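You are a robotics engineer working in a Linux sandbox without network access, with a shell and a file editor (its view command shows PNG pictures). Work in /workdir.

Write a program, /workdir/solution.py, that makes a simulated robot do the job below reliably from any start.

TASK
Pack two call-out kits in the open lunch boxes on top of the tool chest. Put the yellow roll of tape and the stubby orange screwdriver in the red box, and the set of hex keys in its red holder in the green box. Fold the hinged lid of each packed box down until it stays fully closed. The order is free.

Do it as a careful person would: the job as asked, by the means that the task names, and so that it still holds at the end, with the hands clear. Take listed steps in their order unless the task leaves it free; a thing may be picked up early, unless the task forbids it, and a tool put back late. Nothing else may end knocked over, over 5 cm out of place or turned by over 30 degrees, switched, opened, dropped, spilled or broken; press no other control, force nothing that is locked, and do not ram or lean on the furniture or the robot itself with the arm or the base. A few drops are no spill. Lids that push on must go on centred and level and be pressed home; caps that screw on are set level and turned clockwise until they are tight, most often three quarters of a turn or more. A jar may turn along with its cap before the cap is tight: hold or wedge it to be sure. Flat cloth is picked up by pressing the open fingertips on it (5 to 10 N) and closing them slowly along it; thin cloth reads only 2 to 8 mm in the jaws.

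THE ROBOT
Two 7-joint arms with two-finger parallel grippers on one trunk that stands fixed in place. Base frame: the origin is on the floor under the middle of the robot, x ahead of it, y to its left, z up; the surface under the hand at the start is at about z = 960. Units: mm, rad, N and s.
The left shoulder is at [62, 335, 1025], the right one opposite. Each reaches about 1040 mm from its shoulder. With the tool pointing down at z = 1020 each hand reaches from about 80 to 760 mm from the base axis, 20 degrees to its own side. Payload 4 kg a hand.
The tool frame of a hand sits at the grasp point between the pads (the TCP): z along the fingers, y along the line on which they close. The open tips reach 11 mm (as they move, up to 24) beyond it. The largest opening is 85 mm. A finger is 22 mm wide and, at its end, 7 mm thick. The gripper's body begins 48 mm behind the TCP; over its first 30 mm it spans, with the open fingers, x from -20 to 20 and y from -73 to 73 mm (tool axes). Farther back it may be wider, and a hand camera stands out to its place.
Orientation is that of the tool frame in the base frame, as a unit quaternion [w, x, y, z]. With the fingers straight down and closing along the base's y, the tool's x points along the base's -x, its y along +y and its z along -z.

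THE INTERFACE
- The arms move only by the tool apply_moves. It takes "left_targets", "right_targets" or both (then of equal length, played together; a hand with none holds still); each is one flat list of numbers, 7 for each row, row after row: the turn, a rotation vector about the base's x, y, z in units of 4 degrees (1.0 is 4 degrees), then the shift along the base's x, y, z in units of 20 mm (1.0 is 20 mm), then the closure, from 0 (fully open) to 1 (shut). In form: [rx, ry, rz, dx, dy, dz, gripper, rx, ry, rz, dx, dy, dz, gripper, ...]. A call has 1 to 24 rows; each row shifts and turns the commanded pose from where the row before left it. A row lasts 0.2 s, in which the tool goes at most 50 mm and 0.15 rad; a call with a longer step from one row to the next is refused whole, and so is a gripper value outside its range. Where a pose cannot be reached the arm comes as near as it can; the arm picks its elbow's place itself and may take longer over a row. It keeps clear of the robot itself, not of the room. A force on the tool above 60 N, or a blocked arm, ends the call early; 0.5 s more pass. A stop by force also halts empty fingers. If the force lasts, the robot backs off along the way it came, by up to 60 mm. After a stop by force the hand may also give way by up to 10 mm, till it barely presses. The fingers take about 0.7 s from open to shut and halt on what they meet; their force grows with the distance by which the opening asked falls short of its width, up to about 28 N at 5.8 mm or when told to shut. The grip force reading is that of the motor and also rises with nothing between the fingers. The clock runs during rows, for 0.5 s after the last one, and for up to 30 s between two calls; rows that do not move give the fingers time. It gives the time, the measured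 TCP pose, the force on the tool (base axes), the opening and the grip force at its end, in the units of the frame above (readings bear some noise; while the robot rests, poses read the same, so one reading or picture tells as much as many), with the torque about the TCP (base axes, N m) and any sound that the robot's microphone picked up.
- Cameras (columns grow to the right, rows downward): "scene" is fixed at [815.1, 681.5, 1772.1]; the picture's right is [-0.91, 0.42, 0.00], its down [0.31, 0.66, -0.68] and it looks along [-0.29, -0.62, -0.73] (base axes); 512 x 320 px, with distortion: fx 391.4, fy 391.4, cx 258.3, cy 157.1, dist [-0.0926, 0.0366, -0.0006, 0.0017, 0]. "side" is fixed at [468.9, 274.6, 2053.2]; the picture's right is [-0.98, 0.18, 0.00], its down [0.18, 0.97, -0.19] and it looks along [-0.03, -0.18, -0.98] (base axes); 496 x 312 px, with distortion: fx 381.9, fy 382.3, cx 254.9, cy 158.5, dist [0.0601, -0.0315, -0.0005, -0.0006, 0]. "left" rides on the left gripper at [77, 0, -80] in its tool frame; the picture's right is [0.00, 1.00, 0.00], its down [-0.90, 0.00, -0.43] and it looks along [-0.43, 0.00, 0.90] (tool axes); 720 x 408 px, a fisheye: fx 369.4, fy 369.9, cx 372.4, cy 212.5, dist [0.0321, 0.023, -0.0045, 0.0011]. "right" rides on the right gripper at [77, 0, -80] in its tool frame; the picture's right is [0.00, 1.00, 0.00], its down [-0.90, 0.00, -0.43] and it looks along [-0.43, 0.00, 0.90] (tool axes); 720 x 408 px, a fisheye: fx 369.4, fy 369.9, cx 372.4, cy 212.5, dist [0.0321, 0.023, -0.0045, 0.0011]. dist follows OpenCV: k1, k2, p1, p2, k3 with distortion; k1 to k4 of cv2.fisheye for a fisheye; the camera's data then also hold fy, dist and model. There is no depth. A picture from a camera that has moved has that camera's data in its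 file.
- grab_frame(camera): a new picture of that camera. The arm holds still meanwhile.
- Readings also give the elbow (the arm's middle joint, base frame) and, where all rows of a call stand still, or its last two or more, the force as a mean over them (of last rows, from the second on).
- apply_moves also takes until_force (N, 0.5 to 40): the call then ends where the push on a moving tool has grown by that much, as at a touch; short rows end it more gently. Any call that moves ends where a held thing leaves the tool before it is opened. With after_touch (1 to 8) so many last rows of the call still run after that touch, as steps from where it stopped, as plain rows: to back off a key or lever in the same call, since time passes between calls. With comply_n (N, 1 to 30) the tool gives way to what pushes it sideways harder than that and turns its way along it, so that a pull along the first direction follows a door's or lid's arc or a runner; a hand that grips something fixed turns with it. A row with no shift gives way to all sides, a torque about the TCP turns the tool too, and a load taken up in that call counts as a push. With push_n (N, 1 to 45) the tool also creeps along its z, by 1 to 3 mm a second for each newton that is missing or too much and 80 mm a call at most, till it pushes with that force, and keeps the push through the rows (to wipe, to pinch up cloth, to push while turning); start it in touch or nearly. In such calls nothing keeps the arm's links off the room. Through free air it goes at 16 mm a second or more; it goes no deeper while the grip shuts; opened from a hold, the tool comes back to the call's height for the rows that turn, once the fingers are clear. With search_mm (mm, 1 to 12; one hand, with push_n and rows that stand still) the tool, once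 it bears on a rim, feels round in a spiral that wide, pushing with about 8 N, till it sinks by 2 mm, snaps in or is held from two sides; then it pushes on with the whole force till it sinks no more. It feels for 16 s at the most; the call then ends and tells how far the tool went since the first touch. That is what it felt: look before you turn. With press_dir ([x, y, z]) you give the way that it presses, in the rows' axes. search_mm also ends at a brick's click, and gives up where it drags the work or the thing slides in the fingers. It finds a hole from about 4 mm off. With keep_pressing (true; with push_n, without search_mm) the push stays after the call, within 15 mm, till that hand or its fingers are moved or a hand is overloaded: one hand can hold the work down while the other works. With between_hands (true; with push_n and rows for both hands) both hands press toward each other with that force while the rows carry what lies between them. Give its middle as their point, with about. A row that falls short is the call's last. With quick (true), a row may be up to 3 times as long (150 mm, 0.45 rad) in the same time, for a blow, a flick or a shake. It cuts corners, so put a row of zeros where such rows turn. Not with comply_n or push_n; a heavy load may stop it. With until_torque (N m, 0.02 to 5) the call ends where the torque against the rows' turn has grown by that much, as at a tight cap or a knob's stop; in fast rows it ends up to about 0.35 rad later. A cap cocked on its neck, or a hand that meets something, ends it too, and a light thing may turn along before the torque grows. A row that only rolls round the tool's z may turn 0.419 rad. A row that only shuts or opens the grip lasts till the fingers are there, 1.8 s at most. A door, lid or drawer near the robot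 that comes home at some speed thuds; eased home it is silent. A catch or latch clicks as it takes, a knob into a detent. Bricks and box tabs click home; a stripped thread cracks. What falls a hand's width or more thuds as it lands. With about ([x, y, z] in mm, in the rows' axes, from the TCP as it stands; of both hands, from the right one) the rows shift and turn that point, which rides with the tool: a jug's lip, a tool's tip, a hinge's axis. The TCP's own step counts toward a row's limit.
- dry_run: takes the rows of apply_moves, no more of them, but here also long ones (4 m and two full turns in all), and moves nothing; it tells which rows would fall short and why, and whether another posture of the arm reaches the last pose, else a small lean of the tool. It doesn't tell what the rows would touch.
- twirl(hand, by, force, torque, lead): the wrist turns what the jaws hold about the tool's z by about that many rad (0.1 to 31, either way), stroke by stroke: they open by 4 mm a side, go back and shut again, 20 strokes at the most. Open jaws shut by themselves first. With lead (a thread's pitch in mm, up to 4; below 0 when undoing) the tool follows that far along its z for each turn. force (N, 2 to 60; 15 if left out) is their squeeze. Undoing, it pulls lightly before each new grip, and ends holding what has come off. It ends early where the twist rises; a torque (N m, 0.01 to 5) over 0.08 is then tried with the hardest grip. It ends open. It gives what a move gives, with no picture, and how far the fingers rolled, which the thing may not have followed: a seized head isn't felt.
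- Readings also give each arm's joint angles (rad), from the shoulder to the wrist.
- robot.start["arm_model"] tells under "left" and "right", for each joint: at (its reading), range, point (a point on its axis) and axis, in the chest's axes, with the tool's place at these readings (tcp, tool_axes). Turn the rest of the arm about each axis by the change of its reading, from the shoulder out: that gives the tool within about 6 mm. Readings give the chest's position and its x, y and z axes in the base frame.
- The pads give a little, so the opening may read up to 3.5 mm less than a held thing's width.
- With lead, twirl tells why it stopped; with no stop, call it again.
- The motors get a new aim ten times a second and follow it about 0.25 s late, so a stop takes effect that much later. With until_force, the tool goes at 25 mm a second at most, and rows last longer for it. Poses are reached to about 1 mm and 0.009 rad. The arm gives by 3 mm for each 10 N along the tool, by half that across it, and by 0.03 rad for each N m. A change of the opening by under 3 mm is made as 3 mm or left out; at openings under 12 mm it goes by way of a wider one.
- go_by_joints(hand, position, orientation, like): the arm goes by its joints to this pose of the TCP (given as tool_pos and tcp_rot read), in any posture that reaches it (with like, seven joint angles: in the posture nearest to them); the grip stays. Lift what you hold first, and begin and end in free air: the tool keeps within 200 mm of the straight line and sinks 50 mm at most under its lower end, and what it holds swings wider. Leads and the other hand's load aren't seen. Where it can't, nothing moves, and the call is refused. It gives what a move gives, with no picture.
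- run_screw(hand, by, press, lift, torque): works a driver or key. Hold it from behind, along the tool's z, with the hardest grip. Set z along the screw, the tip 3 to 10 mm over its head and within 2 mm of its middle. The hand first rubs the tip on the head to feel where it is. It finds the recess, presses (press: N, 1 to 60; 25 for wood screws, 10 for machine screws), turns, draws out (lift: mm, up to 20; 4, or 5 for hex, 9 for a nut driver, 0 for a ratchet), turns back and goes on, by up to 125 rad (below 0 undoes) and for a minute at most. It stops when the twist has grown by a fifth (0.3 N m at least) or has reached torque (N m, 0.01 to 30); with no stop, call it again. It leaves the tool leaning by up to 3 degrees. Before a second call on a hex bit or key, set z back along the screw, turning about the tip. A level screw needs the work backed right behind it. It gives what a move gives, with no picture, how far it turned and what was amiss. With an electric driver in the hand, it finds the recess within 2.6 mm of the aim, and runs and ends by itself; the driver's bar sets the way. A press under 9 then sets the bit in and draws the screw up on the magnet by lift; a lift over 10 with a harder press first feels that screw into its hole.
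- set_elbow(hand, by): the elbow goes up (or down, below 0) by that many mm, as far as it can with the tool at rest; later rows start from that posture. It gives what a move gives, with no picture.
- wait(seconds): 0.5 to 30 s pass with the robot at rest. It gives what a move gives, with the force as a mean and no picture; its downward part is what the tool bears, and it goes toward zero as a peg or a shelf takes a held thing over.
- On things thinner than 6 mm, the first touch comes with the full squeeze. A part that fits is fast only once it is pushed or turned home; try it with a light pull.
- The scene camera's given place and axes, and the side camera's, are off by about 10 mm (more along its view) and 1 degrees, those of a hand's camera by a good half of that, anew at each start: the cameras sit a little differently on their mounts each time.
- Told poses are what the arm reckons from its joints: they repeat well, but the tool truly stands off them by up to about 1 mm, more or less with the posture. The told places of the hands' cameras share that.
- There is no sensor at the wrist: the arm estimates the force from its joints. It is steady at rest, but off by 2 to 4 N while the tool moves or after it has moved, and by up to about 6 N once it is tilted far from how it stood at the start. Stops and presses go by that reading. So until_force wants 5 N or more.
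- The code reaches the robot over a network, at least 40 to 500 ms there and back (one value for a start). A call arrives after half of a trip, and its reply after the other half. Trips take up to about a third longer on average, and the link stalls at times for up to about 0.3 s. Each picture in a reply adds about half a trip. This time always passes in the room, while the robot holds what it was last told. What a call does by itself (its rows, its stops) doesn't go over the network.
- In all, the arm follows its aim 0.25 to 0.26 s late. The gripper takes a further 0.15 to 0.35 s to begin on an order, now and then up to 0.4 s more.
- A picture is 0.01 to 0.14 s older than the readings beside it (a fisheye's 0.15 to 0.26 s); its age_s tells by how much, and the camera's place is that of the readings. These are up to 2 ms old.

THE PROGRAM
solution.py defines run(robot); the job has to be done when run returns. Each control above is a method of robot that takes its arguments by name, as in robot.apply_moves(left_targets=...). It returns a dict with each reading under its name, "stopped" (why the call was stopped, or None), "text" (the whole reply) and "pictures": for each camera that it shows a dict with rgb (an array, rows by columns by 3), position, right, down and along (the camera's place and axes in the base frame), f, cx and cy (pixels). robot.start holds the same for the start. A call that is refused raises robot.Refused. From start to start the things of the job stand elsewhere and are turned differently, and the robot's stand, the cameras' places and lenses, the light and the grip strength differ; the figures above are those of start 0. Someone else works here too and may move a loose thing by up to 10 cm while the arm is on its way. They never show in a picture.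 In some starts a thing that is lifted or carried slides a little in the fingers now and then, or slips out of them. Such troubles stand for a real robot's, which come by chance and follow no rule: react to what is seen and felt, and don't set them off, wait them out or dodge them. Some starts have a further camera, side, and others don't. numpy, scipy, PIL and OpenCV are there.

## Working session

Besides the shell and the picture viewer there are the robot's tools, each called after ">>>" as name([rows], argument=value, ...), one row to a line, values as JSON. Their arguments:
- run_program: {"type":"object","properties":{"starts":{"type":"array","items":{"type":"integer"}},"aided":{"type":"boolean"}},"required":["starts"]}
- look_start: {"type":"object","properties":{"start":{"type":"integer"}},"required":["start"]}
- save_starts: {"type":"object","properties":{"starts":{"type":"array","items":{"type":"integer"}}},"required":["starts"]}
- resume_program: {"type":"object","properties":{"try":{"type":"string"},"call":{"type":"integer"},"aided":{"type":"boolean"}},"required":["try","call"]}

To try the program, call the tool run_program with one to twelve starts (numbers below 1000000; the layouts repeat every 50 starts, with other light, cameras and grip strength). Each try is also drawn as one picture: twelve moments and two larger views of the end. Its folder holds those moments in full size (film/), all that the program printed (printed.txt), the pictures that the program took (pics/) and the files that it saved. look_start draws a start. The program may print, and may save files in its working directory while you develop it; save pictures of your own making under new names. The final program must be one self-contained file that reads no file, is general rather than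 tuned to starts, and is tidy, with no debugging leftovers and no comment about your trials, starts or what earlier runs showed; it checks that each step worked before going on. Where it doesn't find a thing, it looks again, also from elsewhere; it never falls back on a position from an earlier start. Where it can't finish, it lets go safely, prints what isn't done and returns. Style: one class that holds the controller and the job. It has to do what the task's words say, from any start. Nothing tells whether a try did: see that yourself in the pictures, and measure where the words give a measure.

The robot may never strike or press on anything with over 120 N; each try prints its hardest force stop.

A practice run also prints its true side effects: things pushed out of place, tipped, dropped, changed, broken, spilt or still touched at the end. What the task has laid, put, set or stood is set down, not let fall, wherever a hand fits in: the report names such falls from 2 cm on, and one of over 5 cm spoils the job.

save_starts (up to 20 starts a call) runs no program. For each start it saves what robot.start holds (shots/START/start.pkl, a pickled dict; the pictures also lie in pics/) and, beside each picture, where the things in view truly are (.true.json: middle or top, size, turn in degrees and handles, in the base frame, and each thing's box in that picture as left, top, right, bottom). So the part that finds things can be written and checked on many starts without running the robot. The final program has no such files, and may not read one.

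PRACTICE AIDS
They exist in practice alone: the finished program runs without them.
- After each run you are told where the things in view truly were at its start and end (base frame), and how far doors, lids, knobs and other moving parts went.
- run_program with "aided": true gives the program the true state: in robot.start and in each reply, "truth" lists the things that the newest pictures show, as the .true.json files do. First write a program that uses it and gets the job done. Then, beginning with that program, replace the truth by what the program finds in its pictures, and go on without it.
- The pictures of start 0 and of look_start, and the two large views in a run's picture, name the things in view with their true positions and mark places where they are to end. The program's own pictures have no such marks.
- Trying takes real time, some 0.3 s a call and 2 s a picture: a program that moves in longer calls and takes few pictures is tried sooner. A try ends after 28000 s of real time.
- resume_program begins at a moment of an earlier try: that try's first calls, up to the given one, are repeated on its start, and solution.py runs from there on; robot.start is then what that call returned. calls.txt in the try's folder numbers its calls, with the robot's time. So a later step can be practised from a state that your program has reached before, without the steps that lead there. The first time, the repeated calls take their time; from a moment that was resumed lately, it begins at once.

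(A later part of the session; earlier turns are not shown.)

```bash
cd /workdir; for d in runs/011*; do echo $d; grep -v "mv \|track\|route" $d/log.txt | cut -c1-200; done
```

```text
runs/011_start21
 21    43s    search red box 0.87 105.01
 21    43s    search green box 0.95 104.50
 21    43s    search tape 0.89 1.00 [497.3 151.9 960. ]
 21    43s    search screwdriver 0.93 1.00 [478.   2. 960.]
 21    43s    search hex key set 0.84 1.00 [ 453.7 -145.4  960. ]
 21    43s    search socket 0.86 1.00 [731.4 101.2 960. ]
 21    43s    err red b[ 0.2  0.3 -0.1] green[1.3 1.5 0.3] tape[ 0.3 -0.1 -0. ] screw[ 2.  -0.  -1.5] hex k[ 0.7  1.6 -0.8] socke[1.4 2.2 0. ]
 21    43s  picking screwdriver left -1 0.18 0.62 -10.00 0.00 -25.00 68 [ 0.  0. 70.]
 27    64s    search red box 0.65 105.15
 27    64s    err red b[ 0.2  0.3 -0.1] green[2.2 0.3 0.1] tape[ 1.3  0.4 -0. ] screw[ 2.1  0.5 -4. ] hex k[ 4.8 -0.4  0.2] socke[1.4 2.2 0. ]
 31    69s    search red box 0.65 105.15
 31    69s    err red b[ 0.2  0.3 -0.1] green[2.1 0.1 0.2] tape[ 1.3  1.4 -0. ] screw[ 2.1  0.5 -2.7] hex k[13.6 -7.1  0.2] socke[1.4 2.2 0. ]
 33    76s  gripped screwdriver 36.00
 34    78s  putting screwdriver None 0.63 [ 0.  0. 70.]
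 38    83s    search red box 0.65 105.15
 38    83s    held [-0.  -0.8  0.7] {'size': [95.0, 36.0, 33.0], 'yaw': 59.0, 'tilt': 0}
 38    83s    err red b[ 0.2  0.3 -0.1] green[2.1 0.3 0.2] tape[-0.2  0.9 -0. ] screw[0.1 0.8 1.3] hex k[ 3.6  0.4 -0.8] socke[1.4 2.2 0. ]
 40    88s    !! apply_moves stopped: stopped in row 11 (left hand): the force on the tool changed by as much as was asked; the  []
 41    92s  touched -0.26
 46    97s    search red box 0.65 105.15
 46    97s    err red b[ 0.2  0.3 -0.1] green[1.9 0.1 0.3] tape[-0.2  0.9 -0. ] screw[1.8 2.2 0.3] hex k[ 3.3 -0.4  0.2] socke[1.4 2.2 0. ]
 66   137s    search red box 0.88 105.13
 66   137s    err red b[ 0.3  0.3 -0.1] green[1.3 1.3 0.3] tape[ 0.8 -0.1 -0. ] screw[2.1 0.8 0.3] hex k[1.3 1.  0.2] socke[1.4 2.2 0. ]
 66   137s  picking screwdriver left -1 0.24 0.47 10.00 0.00 -25.00 68 [ 0.  0. 70.]
 73   155s    search red box 0.65 105.13
 73   155s    err red b[ 0.3  0.3 -0.1] green[2.1 0.4 0.1] tape[ 0.8 -0.1 -0. ] screw[2.3 1.2 0.3] hex k[ 2.8  0.6 -0.3] socke[1.4 2.2 0. ]
 77   160s    search red box 0.65 105.13
 77   160s    err red b[ 0.3  0.3 -0.1] green[2.  0.2 0.2] tape[ 0.8 -0.1 -0. ] screw[ 2.3  1.2 -0.4] hex k[ 2.8  0.6 -0.3] socke[1.4 2.2 0. ]
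 79   167s  gripped screwdriver 35.50
 80   169s  putting screwdriver None 0.55 [ 0.  0. 70.]
 84   175s    search red box 0.65 105.13
 84   175s    held [ 1.9 -0.5  0.2] {'size': [95.0, 36.0, 33.0], 'yaw': -179.0, 'tilt': 0}
 84   175s    err red b[ 0.3  0.3 -0.1] green[1.8 0.1 0.2] tape[ 0.8 -0.1 -0. ] screw[-1.9  0.5 -1. ] hex k[ 4.5 -1.3 -1.4] socke[1.4 2.2 0. ]
 86   184s  touched 0.04
 91   189s    search red box 0.65 105.13
 91   189s    err red b[ 0.3  0.3 -0.1] green[1.9 0.2 0.2] tape[ 0.8 -0.1 -0. ] screw[-0.6  0.4 -0.3] hex k[ 3.7 -0.7 -0.8] socke[1.4 2.2 0. ]
130   258s    search red box 0.91 105.09
130   258s    err red b[ 0.1  0.5 -0.2] green[1.2 1.2 0.3] tape[ 0.3 -0.1 -0. ] screw[ 0.4  1.4 -0.3] hex k[0.4 1.7 0.8] socke[1.4 2.2 0. ]
130   258s  picking screwdriver left -1 0.35 0.52 10.00 0.00 -29.00 68 [ 0.  0. 70.]
136   276s    err red b[ 0.1  0.5 -0.2] green[2.2 0.1 0.3] tape[ 0.3 -0.1 -0. ] screw[-0.6  0.9 -0.3] hex k[ 5.4 -1.8 -1.4] socke[1.4 2.2 0. ]
140   280s    err red b[ 0.1  0.5 -0.2] green[2.2 0.  0.3] tape[ 0.3 -0.1 -0. ] screw[-0.6  0.9 -0.3] hex k[ 2.4  1.  -0.3] socke[1.4 2.2 0. ]
142   285s  gripped screwdriver 35.50
143   288s  putting screwdriver -1 0.52 [ 0.  0. 70.]
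147   292s    held [-0.1 -1.3  0.3] {'size': [95.0, 36.0, 33.0], 'yaw': 157.0, 'tilt': 0}
147   292s    err red b[ 1.   0.9 -0.4] green[ 2.3 -0.   0.4] tape[ 0.3 -0.1 -0. ] screw[ 0.2  1.3 -2.2] hex k[ 4.1 -0.1 -0.8] socke[4.4 0.2 0. ]
149   296s    !! apply_moves stopped: stopped in row 11 (left hand): the force on the tool changed by as much as was asked; the  []
150   300s  touched 0.54
155   305s    err red b[ 0.7  0.9 -0.5] green[2.3 0.  0.4] tape[ 0.3 -0.1 -0. ] screw[-1.3  1.6 -0.3] hex k[ 3.6  0.2 -0.3] socke[3.9 0.7 0. ]
155   305s  picking hex key set right 0 0.38 0.65 10.00 0.00 0.00 68 [ 0.  0. 70.]
161   318s    err red b[-0.4  1.5 -0.3] green[2.1 0.8 0.4] tape[ 1.3 -0.1 -0. ] screw[ 0.5  2.4 -1.3] hex k[ 0.6  1.1 -0.3] socke[0.4 1.2 0. ]
165   322s    err red b[-0.4  1.7 -0.3] green[1.9 1.1 0.5] tape[ 0.8  0.4 -0. ] screw[ 0.3  2.2 -0.7] hex k[ 0.2  1.4 -0.3] socke[1.4 2.2 0. ]
167   327s  gripped hex key set 36.00
168   330s  putting hex key set 0 0.65 [-8.1 -9.1 68.9]
173   337s    held [0.1 0.5 0.6] {'size': [105.0, 36.0, 28.0], 'yaw': -132.0, 'tilt': 0}
173   337s    err red b[-0.5  1.7 -0.3] green[ 1.1  0.5 -0.1] tape[ 0.8  0.4 -0. ] screw[ 0.2  2.2 -0.7] hex k[-0.1 -0.6  0.5] socke[-0.1  1.7  0. ]
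175   344s  touched 0.44
180   350s    err red b[-0.4  1.8 -0.3] green[ 1.3  0.9 -0.1] tape[ 0.8  0.4 -0. ] screw[ 0.2  2.2 -0.7] hex k[-1.1  0.8 -1.1] socke[-0.1  2.2  0. ]
180   350s  folding green box left 6.68 48.00 (-96.65 -42.40 65.47 -29.26 -82.31 4.51 1.02 0.59 16.59)
186   364s    err red b[2.  1.4 0.1] green[0.8 1.2 0. ] tape[ 0.8  0.4 -0. ] screw[ 2.7  1.5 -0.3] hex k[2.5 5.4 1.6] socke[-0.1  2.2  0. ]
188   368s    !! apply_moves stopped: None ['heard: click']
193   378s    err red b[ 1.9  1.5 -0. ] green[-1.   1.7  0.5] tape[ 0.8  0.4 -0. ] screw[ 2.6  1.7 -0.4] hex k[2.5 5.4 1.6] socke[-0.1  2.2  0. ]
193   378s  pressing green box right 1.32
199   391s    err red b[-0.7  1.4 -0.3] green[ 1.  -1.   0.4] tape[ 0.8 -0.6 -0. ] screw[-0.7  3.1  1.7] hex k[2.5 5.4 1.6] socke[-1.1  1.2  0. ]
201   395s    !! apply_moves stopped: stopped in row 16 (right hand): the force on the tool changed by as much as was asked; the []
202   401s  pressed 1.88 True 0.23
202   401s  picking tape left 0 0.38 1.31 10.00 0.00 0.00 85.00 [ 0.  0. 70.]
208   413s    err red b[ 0.6  0.3 -0.1] green[ 2.3  3.4 -0.4] tape[ 0.3  0.9 -0. ] screw[0.7 1.9 1.9] hex k[2.5 5.4 1.6] socke[-1.1  1.2  0. ]
212   417s    err red b[ 0.6  0.3 -0.1] green[ 2.3  3.2 -0.3] tape[ 0.3  0.9 -0. ] screw[0.7 1.9 1.9] hex k[2.5 5.4 1.6] socke[-1.1  1.2  0. ]
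214   422s  gripped tape 61.60
215   424s  putting tape 0 1.33 [-11.    5.2  68.9]
219   429s    held [-0.3  0.2  0.3] {'size': [62.0, 62.0, 19.0], 'yaw': 102.0, 'tilt': 0}
219   429s    err red b[ 0.7  1.1 -0.3] green[ 2.5  3.1 -0.1] tape[ 0.3 -0.2 -0. ] screw[0.7 2.8 1.7] hex k[2.5 5.4 1.6] socke[1.4 0.7 0. ]
221   433s    !! apply_moves stopped: stopped in row 11 (left hand): the force on the tool changed by as much as was asked; the  []
222   437s  touched 1.24
227   442s    search screwdriver 0.50 1.00 [835.3 309.2 960. ]
227   442s    err red b[ 0.7  0.9 -0.3] green[ 2.4  3.  -0. ] tape[ 0.6  0.7 -0. ] screw[0.7 2.6 1.7] hex k[2.5 5.4 1.6] socke[1.9 0.7 0. ]
246   475s    search screwdriver 0.79 1.00 [635.5 234.6 963. ]
246   475s    err red b[-0.3  0.5 -0.2] green[1.6 1.3 0.2] tape[ 0.5  1.1 -0. ] screw[-1.5  1.6  0.1] hex k[2.5 5.4 1.6] socke[1.4 2.2 0. ]
246   475s  folding red box left 0.88 48.00 (1.80 -44.27 13.51 -29.65 17.06 0.29 0.54 0.05 48.35)
252   485s    err red b[ 0.8  1.6 -0.2] green[1.  1.6 0.3] tape[ 0.7  2.6 -0. ] screw[-0.4  2.7  0.2] hex k[2.5 5.4 1.6] socke[1.4 2.2 0. ]
254   489s    !! apply_moves stopped: None ['heard: click']
259   500s    err red b[ 0.8  0.1 -0.3] green[0.8 1.7 0.2] tape[ 0.7  2.6 -0. ] screw[-0.4  2.7  0.2] hex k[2.5 5.4 1.6] socke[1.4 2.2 0. ]
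259   500s  pressing red box left 0.96
264   505s    err red b[ 0.8  0.1 -0.3] green[2.2 0.3 1. ] tape[ 0.7  2.6 -0. ] screw[-0.4  2.7  0.2] hex k[2.5 5.4 1.6] socke[0.4 1.2 0. ]
266   509s    !! apply_moves stopped: stopped in row 17 (left hand): the force on the tool changed by as much as was asked; the  []
267   515s  pressed 1.58 True 0.07
268   518s END shut [np.True_, np.True_] pics 82 real 833.01
runs/011_start7
 21    50s    search red box 0.95 104.90
 21    50s    search green box 0.87 104.92
 21    50s    search tape 0.99 1.00 [480.2  84.8 960. ]
 21    50s    search screwdriver 0.95 1.00 [572.4 -19.6 960. ]
 21    50s    search hex key set 0.78 1.00 [695.5 -85.2 960. ]
 21    50s    search socket 0.89 1.00 [779.7 -41.  960. ]
 21    50s    err red b[-1.2 -0.  -0.3] green[-0.1  1.9 -0.3] tape[0.2 0.8 0. ] screw[0.4 0.4 0.9] hex k[-2.5 -0.2 -1.1] socke[-0.3  2.   0. ]
 21    50s  picking screwdriver left -1 0.21 0.60 0.00 0.00 -21.00 68 [ 0.  0. 70.]
 27    72s    search screwdriver 0.93 1.00 [568.5  75.7 960. ]
 27    72s    err red b[-0.8  1.9 -0.1] green[ 0.9  1.3 -0.3] tape[0.2 0.8 0. ] screw[1.5 2.7 3.1] hex k[-2.5 -0.2 -1.1] socke[-0.3  2.   0. ]
 27    72s SETBACK RuntimeError('things are not where they were round the screwdriver')
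 31    76s    err red b[-0.7  1.8 -0.1] green[ 0.9  1.3 -0.3] tape[0.2 0.8 0. ] screw[1.1 3.  3.1] hex k[-2.5 -0.2 -1.1] socke[-0.3  2.   0. ]
 31    76s  picking tape left -1 2.43 1.67 -30.00 0.00 0.00 80 [-15.7  -9.1  67.6]
 37    92s    search hex key set 0.36 0.29 [522.  197.2 963. ]
 37    92s    err red b[-0.2  1.3 -0.4] green[ 0.8  1.4 -0.4] tape[1.2 0.3 0. ] screw[-4.8 -3.3 15.9] hex k[-2.5 -0.2 -1.1] socke[0.7 2.  0. ]
 41    98s    search hex key set 0.36 0.45 [519.8 197.7 963. ]
 41    98s    err red b[-0.2  1.7 -0. ] green[ 0.9  1.3 -0.4] tape[1.7 0.3 0. ] screw[-11.2   8.4  44.9] hex k[-2.5 -0.2 -1.1] socke[-0.3  3.   0. ]
 43   104s  gripped tape 60.30
 44   107s  putting tape -1 1.67 [-7.9 16.3 67.6]
 50   123s    search hex key set 0.49 0.36 [646.3 200.3 963. ]
 50   123s    held [-0.7  2.3 -0.9] {'size': [62.0, 62.0, 19.0], 'yaw': -141.0, 'tilt': 0}
 50   123s    err red b[ 0.4 -0.5 -0.6] green[ 0.8  1.4 -0.5] tape[ 0.7 -2.3  0. ] screw[-11.2   8.4  44.9] hex k[-2.5 -0.2 -1.1] socke[-0.3  3.   0. ]
 52   128s    !! apply_moves stopped: stopped in row 11 (left hand): the force on the tool changed by as much as was asked; the  []
 53   133s  touched 1.69
 58   139s    search hex key set 0.49 0.14 [464.1 277.3 960. ]
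 58   139s    err red b[ 0.2 -0.4 -0.4] green[ 0.8  1.4 -0.5] tape[ 0.9 -2.4  0. ] screw[-11.2   8.4  44.9] hex k[-2.5 -0.2 -1.1] socke[-0.3  3.   0. ]
 79   187s    search hex key set 0.80 1.00 [696.5 -84.7 960. ]
 79   187s    err red b[-1.  -0.1 -0.3] green[ 0.3  1.6 -0.2] tape[-0.6  0.6  0. ] screw[2.6 2.8 6.8] hex k[-1.5  0.3 -1.1] socke[0.2 2.  0. ]
 79   187s  picking screwdriver right 0 5.64 0.95 28.00 18.00 -21.00 54 [  8.2 -18.   67.1]
 85   204s    err red b[-1.   0.9 -0.1] green[ 0.3  1.6 -0.2] tape[-0.7 -0.3  0. ] screw[2.2 4.2 6.8] hex k[-1.5  0.3 -1.1] socke[0.2 2.  0. ]
 89   210s    err red b[-1.1  0.5 -0. ] green[-0.7  2.  -0.7] tape[-1.7  0.4  0. ] screw[1.5 4.1 8. ] hex k[-1.5  0.3 -1.1] socke[0.2 2.  0. ]
 91   216s  gripped screwdriver 31.60
 92   218s  putting screwdriver 0 0.96 [ 0.  0. 70.]
 97   230s    held [-2.9  2.3 -3.8] {'size': [95.0, 36.0, 33.0], 'yaw': -146.0, 'tilt': 87}
 97   230s    err red b[-1.1  0.8  0.1] green[-0.3  1.4 -0.5] tape[-0.2  1.2  0. ] screw[ 2.9 -2.3  7. ] hex k[-1.5  0.3 -1.1] socke[0.2 2.  0. ]
 99   235s    !! apply_moves stopped: stopped in row 10 (right hand): the force on the tool changed by as much as was asked; the []
100   239s  touched 3.37
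105   245s    err red b[-1.2  0.6  0.1] green[-0.4  1.2 -0.6] tape[-0.3  2.1  0. ] screw[ 1.6 -2.   7. ] hex k[-1.5  0.3 -1.1] socke[0.2 2.  0. ]
105   245s  folding red box left 0.94 48.00 (-5.35 -46.15 11.96 30.34 35.16 0.33 0.60 0.01 45.89)
112   263s    err red b[-0.6 -0.1  0.1] green[ 1.   1.2 -0.5] tape[0.4 1.3 0. ] screw[ 2.3 -2.8  6.9] hex k[-1.5  0.3 -1.1] socke[0.2 2.  0. ]
114   268s    !! apply_moves stopped: None ['heard: click']
119   280s    err red b[-0.2  1.5  0. ] green[ 1.3  0.9 -0.4] tape[0.4 0.3 0. ] screw[ 2.3 -2.8  6.9] hex k[-1.5  0.3 -1.1] socke[0.2 2.  0. ]
119   280s  pressing red box left 0.94
124   288s    err red b[-2.1 -0.5 -0.2] green[ 1.3  1.1 -0.4] tape[0.4 0.3 0. ] screw[ 2.3 -2.8  6.9] hex k[-1.5  0.3 -1.1] socke[0.2 2.  0. ]
126   293s    !! apply_moves stopped: stopped in row 15 (left hand): the force on the tool changed by as much as was asked; the  []
127   299s  pressed 0.92 True 0.62
127   299s  folding green box right 7.92 86.00 (-4.61 -47.74 11.90 -26.06 -54.42 0.33 0.56 0.49 48.35)
133   312s    err red b[-0.1 -0.7 -0. ] green[ 0.2  0.2 -0.1] tape[0.4 0.3 0. ] screw[ 2.3 -2.8  6.9] hex k[-1.4 -1.2 -0.6] socke[0.2 2.  0. ]
140   325s    search green box 0.75 105.10
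140   325s    err red b[-0.2 -0.7 -0.1] green[ 0.3  0.4 -0.2] tape[0.4 0.3 0. ] screw[ 2.3 -2.8  6.9] hex k[-1.4 -1.2 -0.6] socke[0.2 2.  0. ]
140   325s  folding green box right 8.36 86.00 (9.52 -45.57 14.12 -24.30 -50.21 0.32 0.54 0.53 45.56)
145   334s    err red b[-0.2 -0.7 -0.1] green[0.8 0.6 0.2] tape[0.4 0.3 0. ] screw[ 2.3 -2.8  6.9] hex k[ 0.1 -1.1 -1.1] socke[0.2 2.  0. ]
152   347s    search green box 0.79 105.03
152   347s    err red b[-0.1 -0.6 -0.1] green[ 0.2  0.2 -0.2] tape[0.4 0.3 0. ] screw[ 2.3 -2.8  6.9] hex k[ 0.1 -1.1 -1.1] socke[0.2 2.  0. ]
152   347s  folding green box left 8.26 86.00 (-1.66 -42.20 27.70 -18.16 31.03 0.26 0.54 0.64 50.79)
158   361s    err red b[0.  0.8 1.2] green[ 0.4  1.4 -0.5] tape[0.4 0.3 0. ] screw[ 2.3 -2.8  6.9] hex k[-3.   1.  -0.6] socke[-0.8  2.   0. ]
165   374s    search green box 0.91 104.92
165   374s    err red b[0.1 0.7 1. ] green[ 0.5  1.2 -0.4] tape[0.4 0.3 0. ] screw[ 2.3 -2.8  6.9] hex k[0.  1.2 0.5] socke[-0.3  1.5  0. ]
165   374s  folding green box left 8.25 86.00 (-0.27 -43.27 28.22 -12.17 54.03 0.26 0.54 0.63 51.07)
170   383s    err red b[0.  0.9 1.1] green[ 0.6  1.3 -0.4] tape[0.4 0.3 0. ] screw[ 2.3 -2.8  6.9] hex k[-1.   1.1  0.5] socke[0.2 1.5 0. ]
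177   396s    search green box 0.90 105.06
177   396s    err red b[0.  0.8 1.2] green[ 0.7  1.  -0.3] tape[0.4 0.3 0. ] screw[ 2.3 -2.8  6.9] hex k[-1.   1.1  0.5] socke[0.2 1.5 0. ]
177   396s  folding green box right 8.15 86.00 (-2.11 -47.11 12.04 -24.28 -51.13 0.31 0.55 0.53 47.79)
183   411s    err red b[-0.4 -0.6  0.1] green[0.5 0.9 0.1] tape[0.4 0.3 0. ] screw[ 2.3 -2.8  6.9] hex k[-0.8 -0.5 -0. ] socke[0.2 1.5 0. ]
190   424s    search green box 0.78 104.96
190   424s    err red b[-0.3 -0.5 -0. ] green[ 0.2  0.4 -0.2] tape[0.4 0.3 0. ] screw[ 2.3 -2.8  6.9] hex k[-0.8 -0.5 -0. ] socke[0.2 1.5 0. ]
190   424s  folding green box left 8.30 86.00 (-8.46 -44.80 27.50 -17.69 23.81 0.27 0.52 0.59 52.45)
196   438s    err red b[0.3 0.3 1. ] green[ 0.4  1.3 -0.5] tape[0.4 0.3 0. ] screw[ 2.3 -2.8  6.9] hex k[-1.4  1.  -0. ] socke[-0.3  2.   0. ]
203   451s    search green box 0.91 104.95
203   451s    err red b[0.3 0.5 1.1] green[ 0.5  1.3 -0.4] tape[0.4 0.3 0. ] screw[ 2.3 -2.8  6.9] hex k[-1.4  1.  -0. ] socke[-0.3  2.   0. ]
203   451s  folding green box right 8.12 86.00 (-4.64 -45.36 15.87 -24.32 -50.32 0.32 0.54 0.55 44.02)
209   467s    err red b[-0.4 -0.1 -0. ] green[0.2 1.  0.1] tape[0.4 0.3 0. ] screw[ 2.3 -2.8  6.9] hex k[-0.8 -0.5  0.5] socke[-0.3  2.   0. ]
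216   480s    search green box 0.78 105.03
216   480s    err red b[-0.3 -0.1 -0.1] green[ 0.3  0.5 -0.2] tape[0.4 0.3 0. ] screw[ 2.3 -2.8  6.9] hex k[-0.8 -0.5  0.5] socke[-0.3  2.   0. ]
216   480s  folding green box right 8.35 86.00 (7.55 -46.80 13.02 -23.61 -57.78 0.32 0.55 0.53 45.77)
221   488s    err red b[-0.3 -0.  -0. ] green[0.8 0.8 0.2] tape[0.4 0.3 0. ] screw[ 2.3 -2.8  6.9] hex k[ 0.2 -0.4  0.5] socke[-0.3  2.   0. ]
228   502s    search green box 0.75 105.16
228   502s    err red b[-0.4 -0.1 -0.1] green[ 0.3  0.3 -0.2] tape[0.4 0.3 0. ] screw[ 2.3 -2.8  6.9] hex k[ 0.2 -0.4  0.5] socke[-0.3  2.   0. ]
228   502s  folding green box left 8.34 86.00 (-3.99 -43.48 28.79 -16.58 33.82 0.27 0.53 0.60 51.44)
234   517s    err red b[0.3 0.4 1. ] green[ 0.3  1.5 -0.5] tape[0.4 0.3 0. ] screw[ 2.3 -2.8  6.9] hex k[-1.9  0.4 -0. ] socke[-0.3  1.5  0. ]
241   530s    search green box 0.91 104.82
241   530s    err red b[0.5 0.6 0.8] green[ 0.4  1.4 -0.4] tape[0.4 0.3 0. ] screw[ 2.3 -2.8  6.9] hex k[-0.9  1.  -0. ] socke[-1.3  2.   0. ]
241   530s  folding green box left 8.24 86.00 (-9.38 -43.13 25.83 -16.66 20.83 0.26 0.54 0.68 49.86)
246   539s    err red b[0.3 0.5 1. ] green[ 0.3  1.6 -0.5] tape[0.4 0.3 0. ] screw[ 2.3 -2.8  6.9] hex k[-0.9  1.  -0. ] socke[-0.8  1.5  0. ]
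253   552s    search green box 0.91 104.86
253   552s    err red b[0.3 0.6 0.9] green[ 0.3  1.3 -0.4] tape[0.4 0.3 0. ] screw[ 2.3 -2.8  6.9] hex k[-0.9  1.  -0. ] socke[-1.3  2.   0. ]
253   552s  folding green box left 8.20 86.00 (5.85 -43.44 27.02 -12.30 51.46 0.26 0.54 0.67 50.61)
258   561s    err red b[0.4 0.5 0.9] green[ 0.5  1.5 -0.4] tape[0.4 0.3 0. ] screw[ 2.3 -2.8  6.9] hex k[-1.9  0.9 -0. ] socke[0.2 1.  0. ]
265   574s    search green box 0.90 104.88
265   574s    err red b[0.4 0.7 1.1] green[ 0.6  1.3 -0.3] tape[0.4 0.3 0. ] screw[ 2.3 -2.8  6.9] hex k[-1.9  0.9 -0. ] socke[0.2 1.  0. ]
265   574s  folding green box left 8.10 86.00 (1.33 -43.23 27.16 -12.90 47.65 0.25 0.52 0.63 50.49)
270   582s    err red b[0.5 0.6 1.1] green[ 0.5  1.5 -0.4] tape[0.4 0.3 0. ] screw[ 2.3 -2.8  6.9] hex k[-1.9  0.4 -0. ] socke[-0.3  1.   0. ]
277   596s    search green box 0.90 104.92
277   596s    err red b[0.4 0.7 1.2] green[ 0.5  1.4 -0.3] tape[0.4 0.3 0. ] screw[ 2.3 -2.8  6.9] hex k[-1.9  0.4 -0. ] socke[0.7 1.5 0. ]
277   596s  folding green box right 8.23 86.00 (-3.89 -44.86 13.00 -24.18 -55.75 0.30 0.55 0.55 44.57)
283   611s    err red b[-0.5 -0.6  0.1] green[0.3 1.  0.1] tape[0.4 0.3 0. ] screw[ 2.3 -2.8  6.9] hex k[-0.7 -1.  -0.6] socke[0.7 1.5 0. ]
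290   624s    search green box 0.77 105.19
290   624s    err red b[-0.5 -0.6  0.1] green[ 0.1  0.5 -0.2] tape[0.4 0.3 0. ] screw[ 2.3 -2.8  6.9] hex k[-0.7 -1.  -0.6] socke[0.7 1.5 0. ]
290   624s  folding green box left 8.39 86.00 (-5.24 -43.47 29.23 -14.74 42.42 0.27 0.55 0.60 51.37)
296   639s    err red b[0.4 0.8 1. ] green[ 0.5  1.3 -0.4] tape[0.4 0.3 0. ] screw[ 2.3 -2.8  6.9] hex k[-2.4  0.9  0.5] socke[-0.3  1.   0. ]
303   652s    search green box 0.90 104.93
303   652s    err red b[0.4 0.8 1.1] green[ 0.5  1.3 -0.3] tape[0.4 0.3 0. ] screw[ 2.3 -2.8  6.9] hex k[-2.4  0.9  0.5] socke[-1.3  1.   0. ]
303   652s  folding green box right 8.20 86.00 (1.81 -47.23 13.42 -20.69 -48.20 0.32 0.54 0.53 45.11)
309   667s    err red b[-0.3 -0.4 -0.1] green[0.4 1.2 0.2] tape[0.4 0.3 0. ] screw[ 2.3 -2.8  6.9] hex k[ 0.2 -0.5 -0. ] socke[-1.3  1.   0. ]
316   680s    search green box 0.77 105.01
316   680s    err red b[-0.4 -0.2 -0.2] green[ 0.   0.5 -0.1] tape[0.4 0.3 0. ] screw[ 2.3 -2.8  6.9] hex k[ 0.2 -0.5 -0. ] socke[-1.3  1.   0. ]
316   680s  folding green box left 8.38 86.00 (-9.11 -44.03 27.76 -11.18 48.44 0.26 0.53 0.61 50.60)
322   695s    err red b[0.1 0.9 0.9] green[ 0.5  1.4 -0.4] tape[0.4 0.3 0. ] screw[ 2.3 -2.8  6.9] hex k[-2.4  0.9  0.5] socke[0.7 0.5 0. ]
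329   708s    search green box 0.65 86.00
329   708s    err red b[0.3 0.7 0.8] green[ 0.5  1.4 -0.4] tape[0.4 0.3 0. ] screw[ 2.3 -2.8  6.9] hex k[-2.4  0.9  1. ] socke[0.2 0.5 0. ]
368   788s    search green box 0.89 104.78
368   788s    err red b[-2.  -0.5  0.1] green[ 0.1  2.1 -0.3] tape[0.4 0.3 0. ] screw[ 2.3 -2.8  6.9] hex k[-1.8  0.4 -1.1] socke[-0.3  1.5  0. ]
368   788s  folding green box left 8.22 86.00 (3.04 -43.54 31.11 -12.78 39.82 0.28 0.52 0.60 50.18)
374   806s    err red b[ 0.5 -0.2  0.7] green[ 0.6  1.3 -0.4] tape[0.4 0.3 0. ] screw[ 2.3 -2.8  6.9] hex k[-1.8  0.9  0.5] socke[0.2 1.5 0. ]
381   819s    search green box 0.91 105.10
381   819s    err red b[ 0.4 -0.2  0.7] green[ 0.7  0.8 -0.3] tape[0.4 0.3 0. ] screw[ 2.3 -2.8  6.9] hex k[-1.8  0.9  0.5] socke[0.2 1.  0. ]
381   819s  folding green box right 8.10 86.00 (5.75 -45.98 13.14 -25.43 -52.14 0.31 0.54 0.53 46.58)
387   834s    err red b[-1.  -0.1 -0.1] green[0.6 0.8 0.3] tape[0.4 0.3 0. ] screw[ 2.3 -2.8  6.9] hex k[-0.7 -0.6 -0.6] socke[0.2 1.  0. ]
394   847s    search green box 0.79 105.13
394   847s    err red b[-0.9  0.  -0.2] green[ 0.2  0.3 -0.1] tape[0.4 0.3 0. ] screw[ 2.3 -2.8  6.9] hex k[-0.7 -0.6 -0.6] socke[0.2 1.  0. ]
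394   847s  folding green box right 8.24 86.00 (7.01 -46.06 13.10 -22.47 -48.75 0.31 0.54 0.53 45.23)
399   855s    err red b[-1.   0.  -0.2] green[0.5 0.8 0.2] tape[0.4 0.3 0. ] screw[ 2.3 -2.8  6.9] hex k[-3.2 -0.7 -0.6] socke[0.2 1.  0. ]
406   868s    search green box 0.78 105.07
406   868s    err red b[-0.9 -0.1 -0.1] green[ 0.2  0.5 -0.1] tape[0.4 0.3 0. ] screw[ 2.3 -2.8  6.9] hex k[-3.2 -0.7 -0.6] socke[0.2 1.  0. ]
406   868s  folding green box right 8.21 86.00 (-8.24 -46.34 10.96 -22.61 -50.09 0.31 0.56 0.55 46.29)
411   877s    err red b[-1.1 -0.1 -0.1] green[0.3 0.9 0.1] tape[0.4 0.3 0. ] screw[ 2.3 -2.8  6.9] hex k[-3.1 -1.2 -1.1] socke[0.2 1.  0. ]
418   890s    search green box 0.78 105.06
418   890s    err red b[-1.  -0.1 -0.1] green[ 0.1  0.4 -0.1] tape[0.4 0.3 0. ] screw[ 2.3 -2.8  6.9] hex k[-3.1 -1.2 -1.1] socke[0.2 1.  0. ]
418   890s  folding green box left 8.18 86.00 (-4.42 -42.71 27.55 -13.36 25.04 0.26 0.53 0.62 48.21)
424   906s    err red b[0.3 0.6 0.7] green[ 0.4  1.2 -0.4] tape[0.4 0.3 0. ] screw[ 2.3 -2.8  6.9] hex k[-2.2  0.8 -0. ] socke[-0.8  1.5  0. ]
431   919s    search green box 0.91 105.05
431   919s    err red b[0.4 0.8 1. ] green[ 0.6  1.3 -0.3] tape[0.4 0.3 0. ] screw[ 2.3 -2.8  6.9] hex k[-2.2  0.8 -0. ] socke[-0.3  1.5  0. ]
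432   925s END shut [np.True_, False] pics 134 real 1537.83
```

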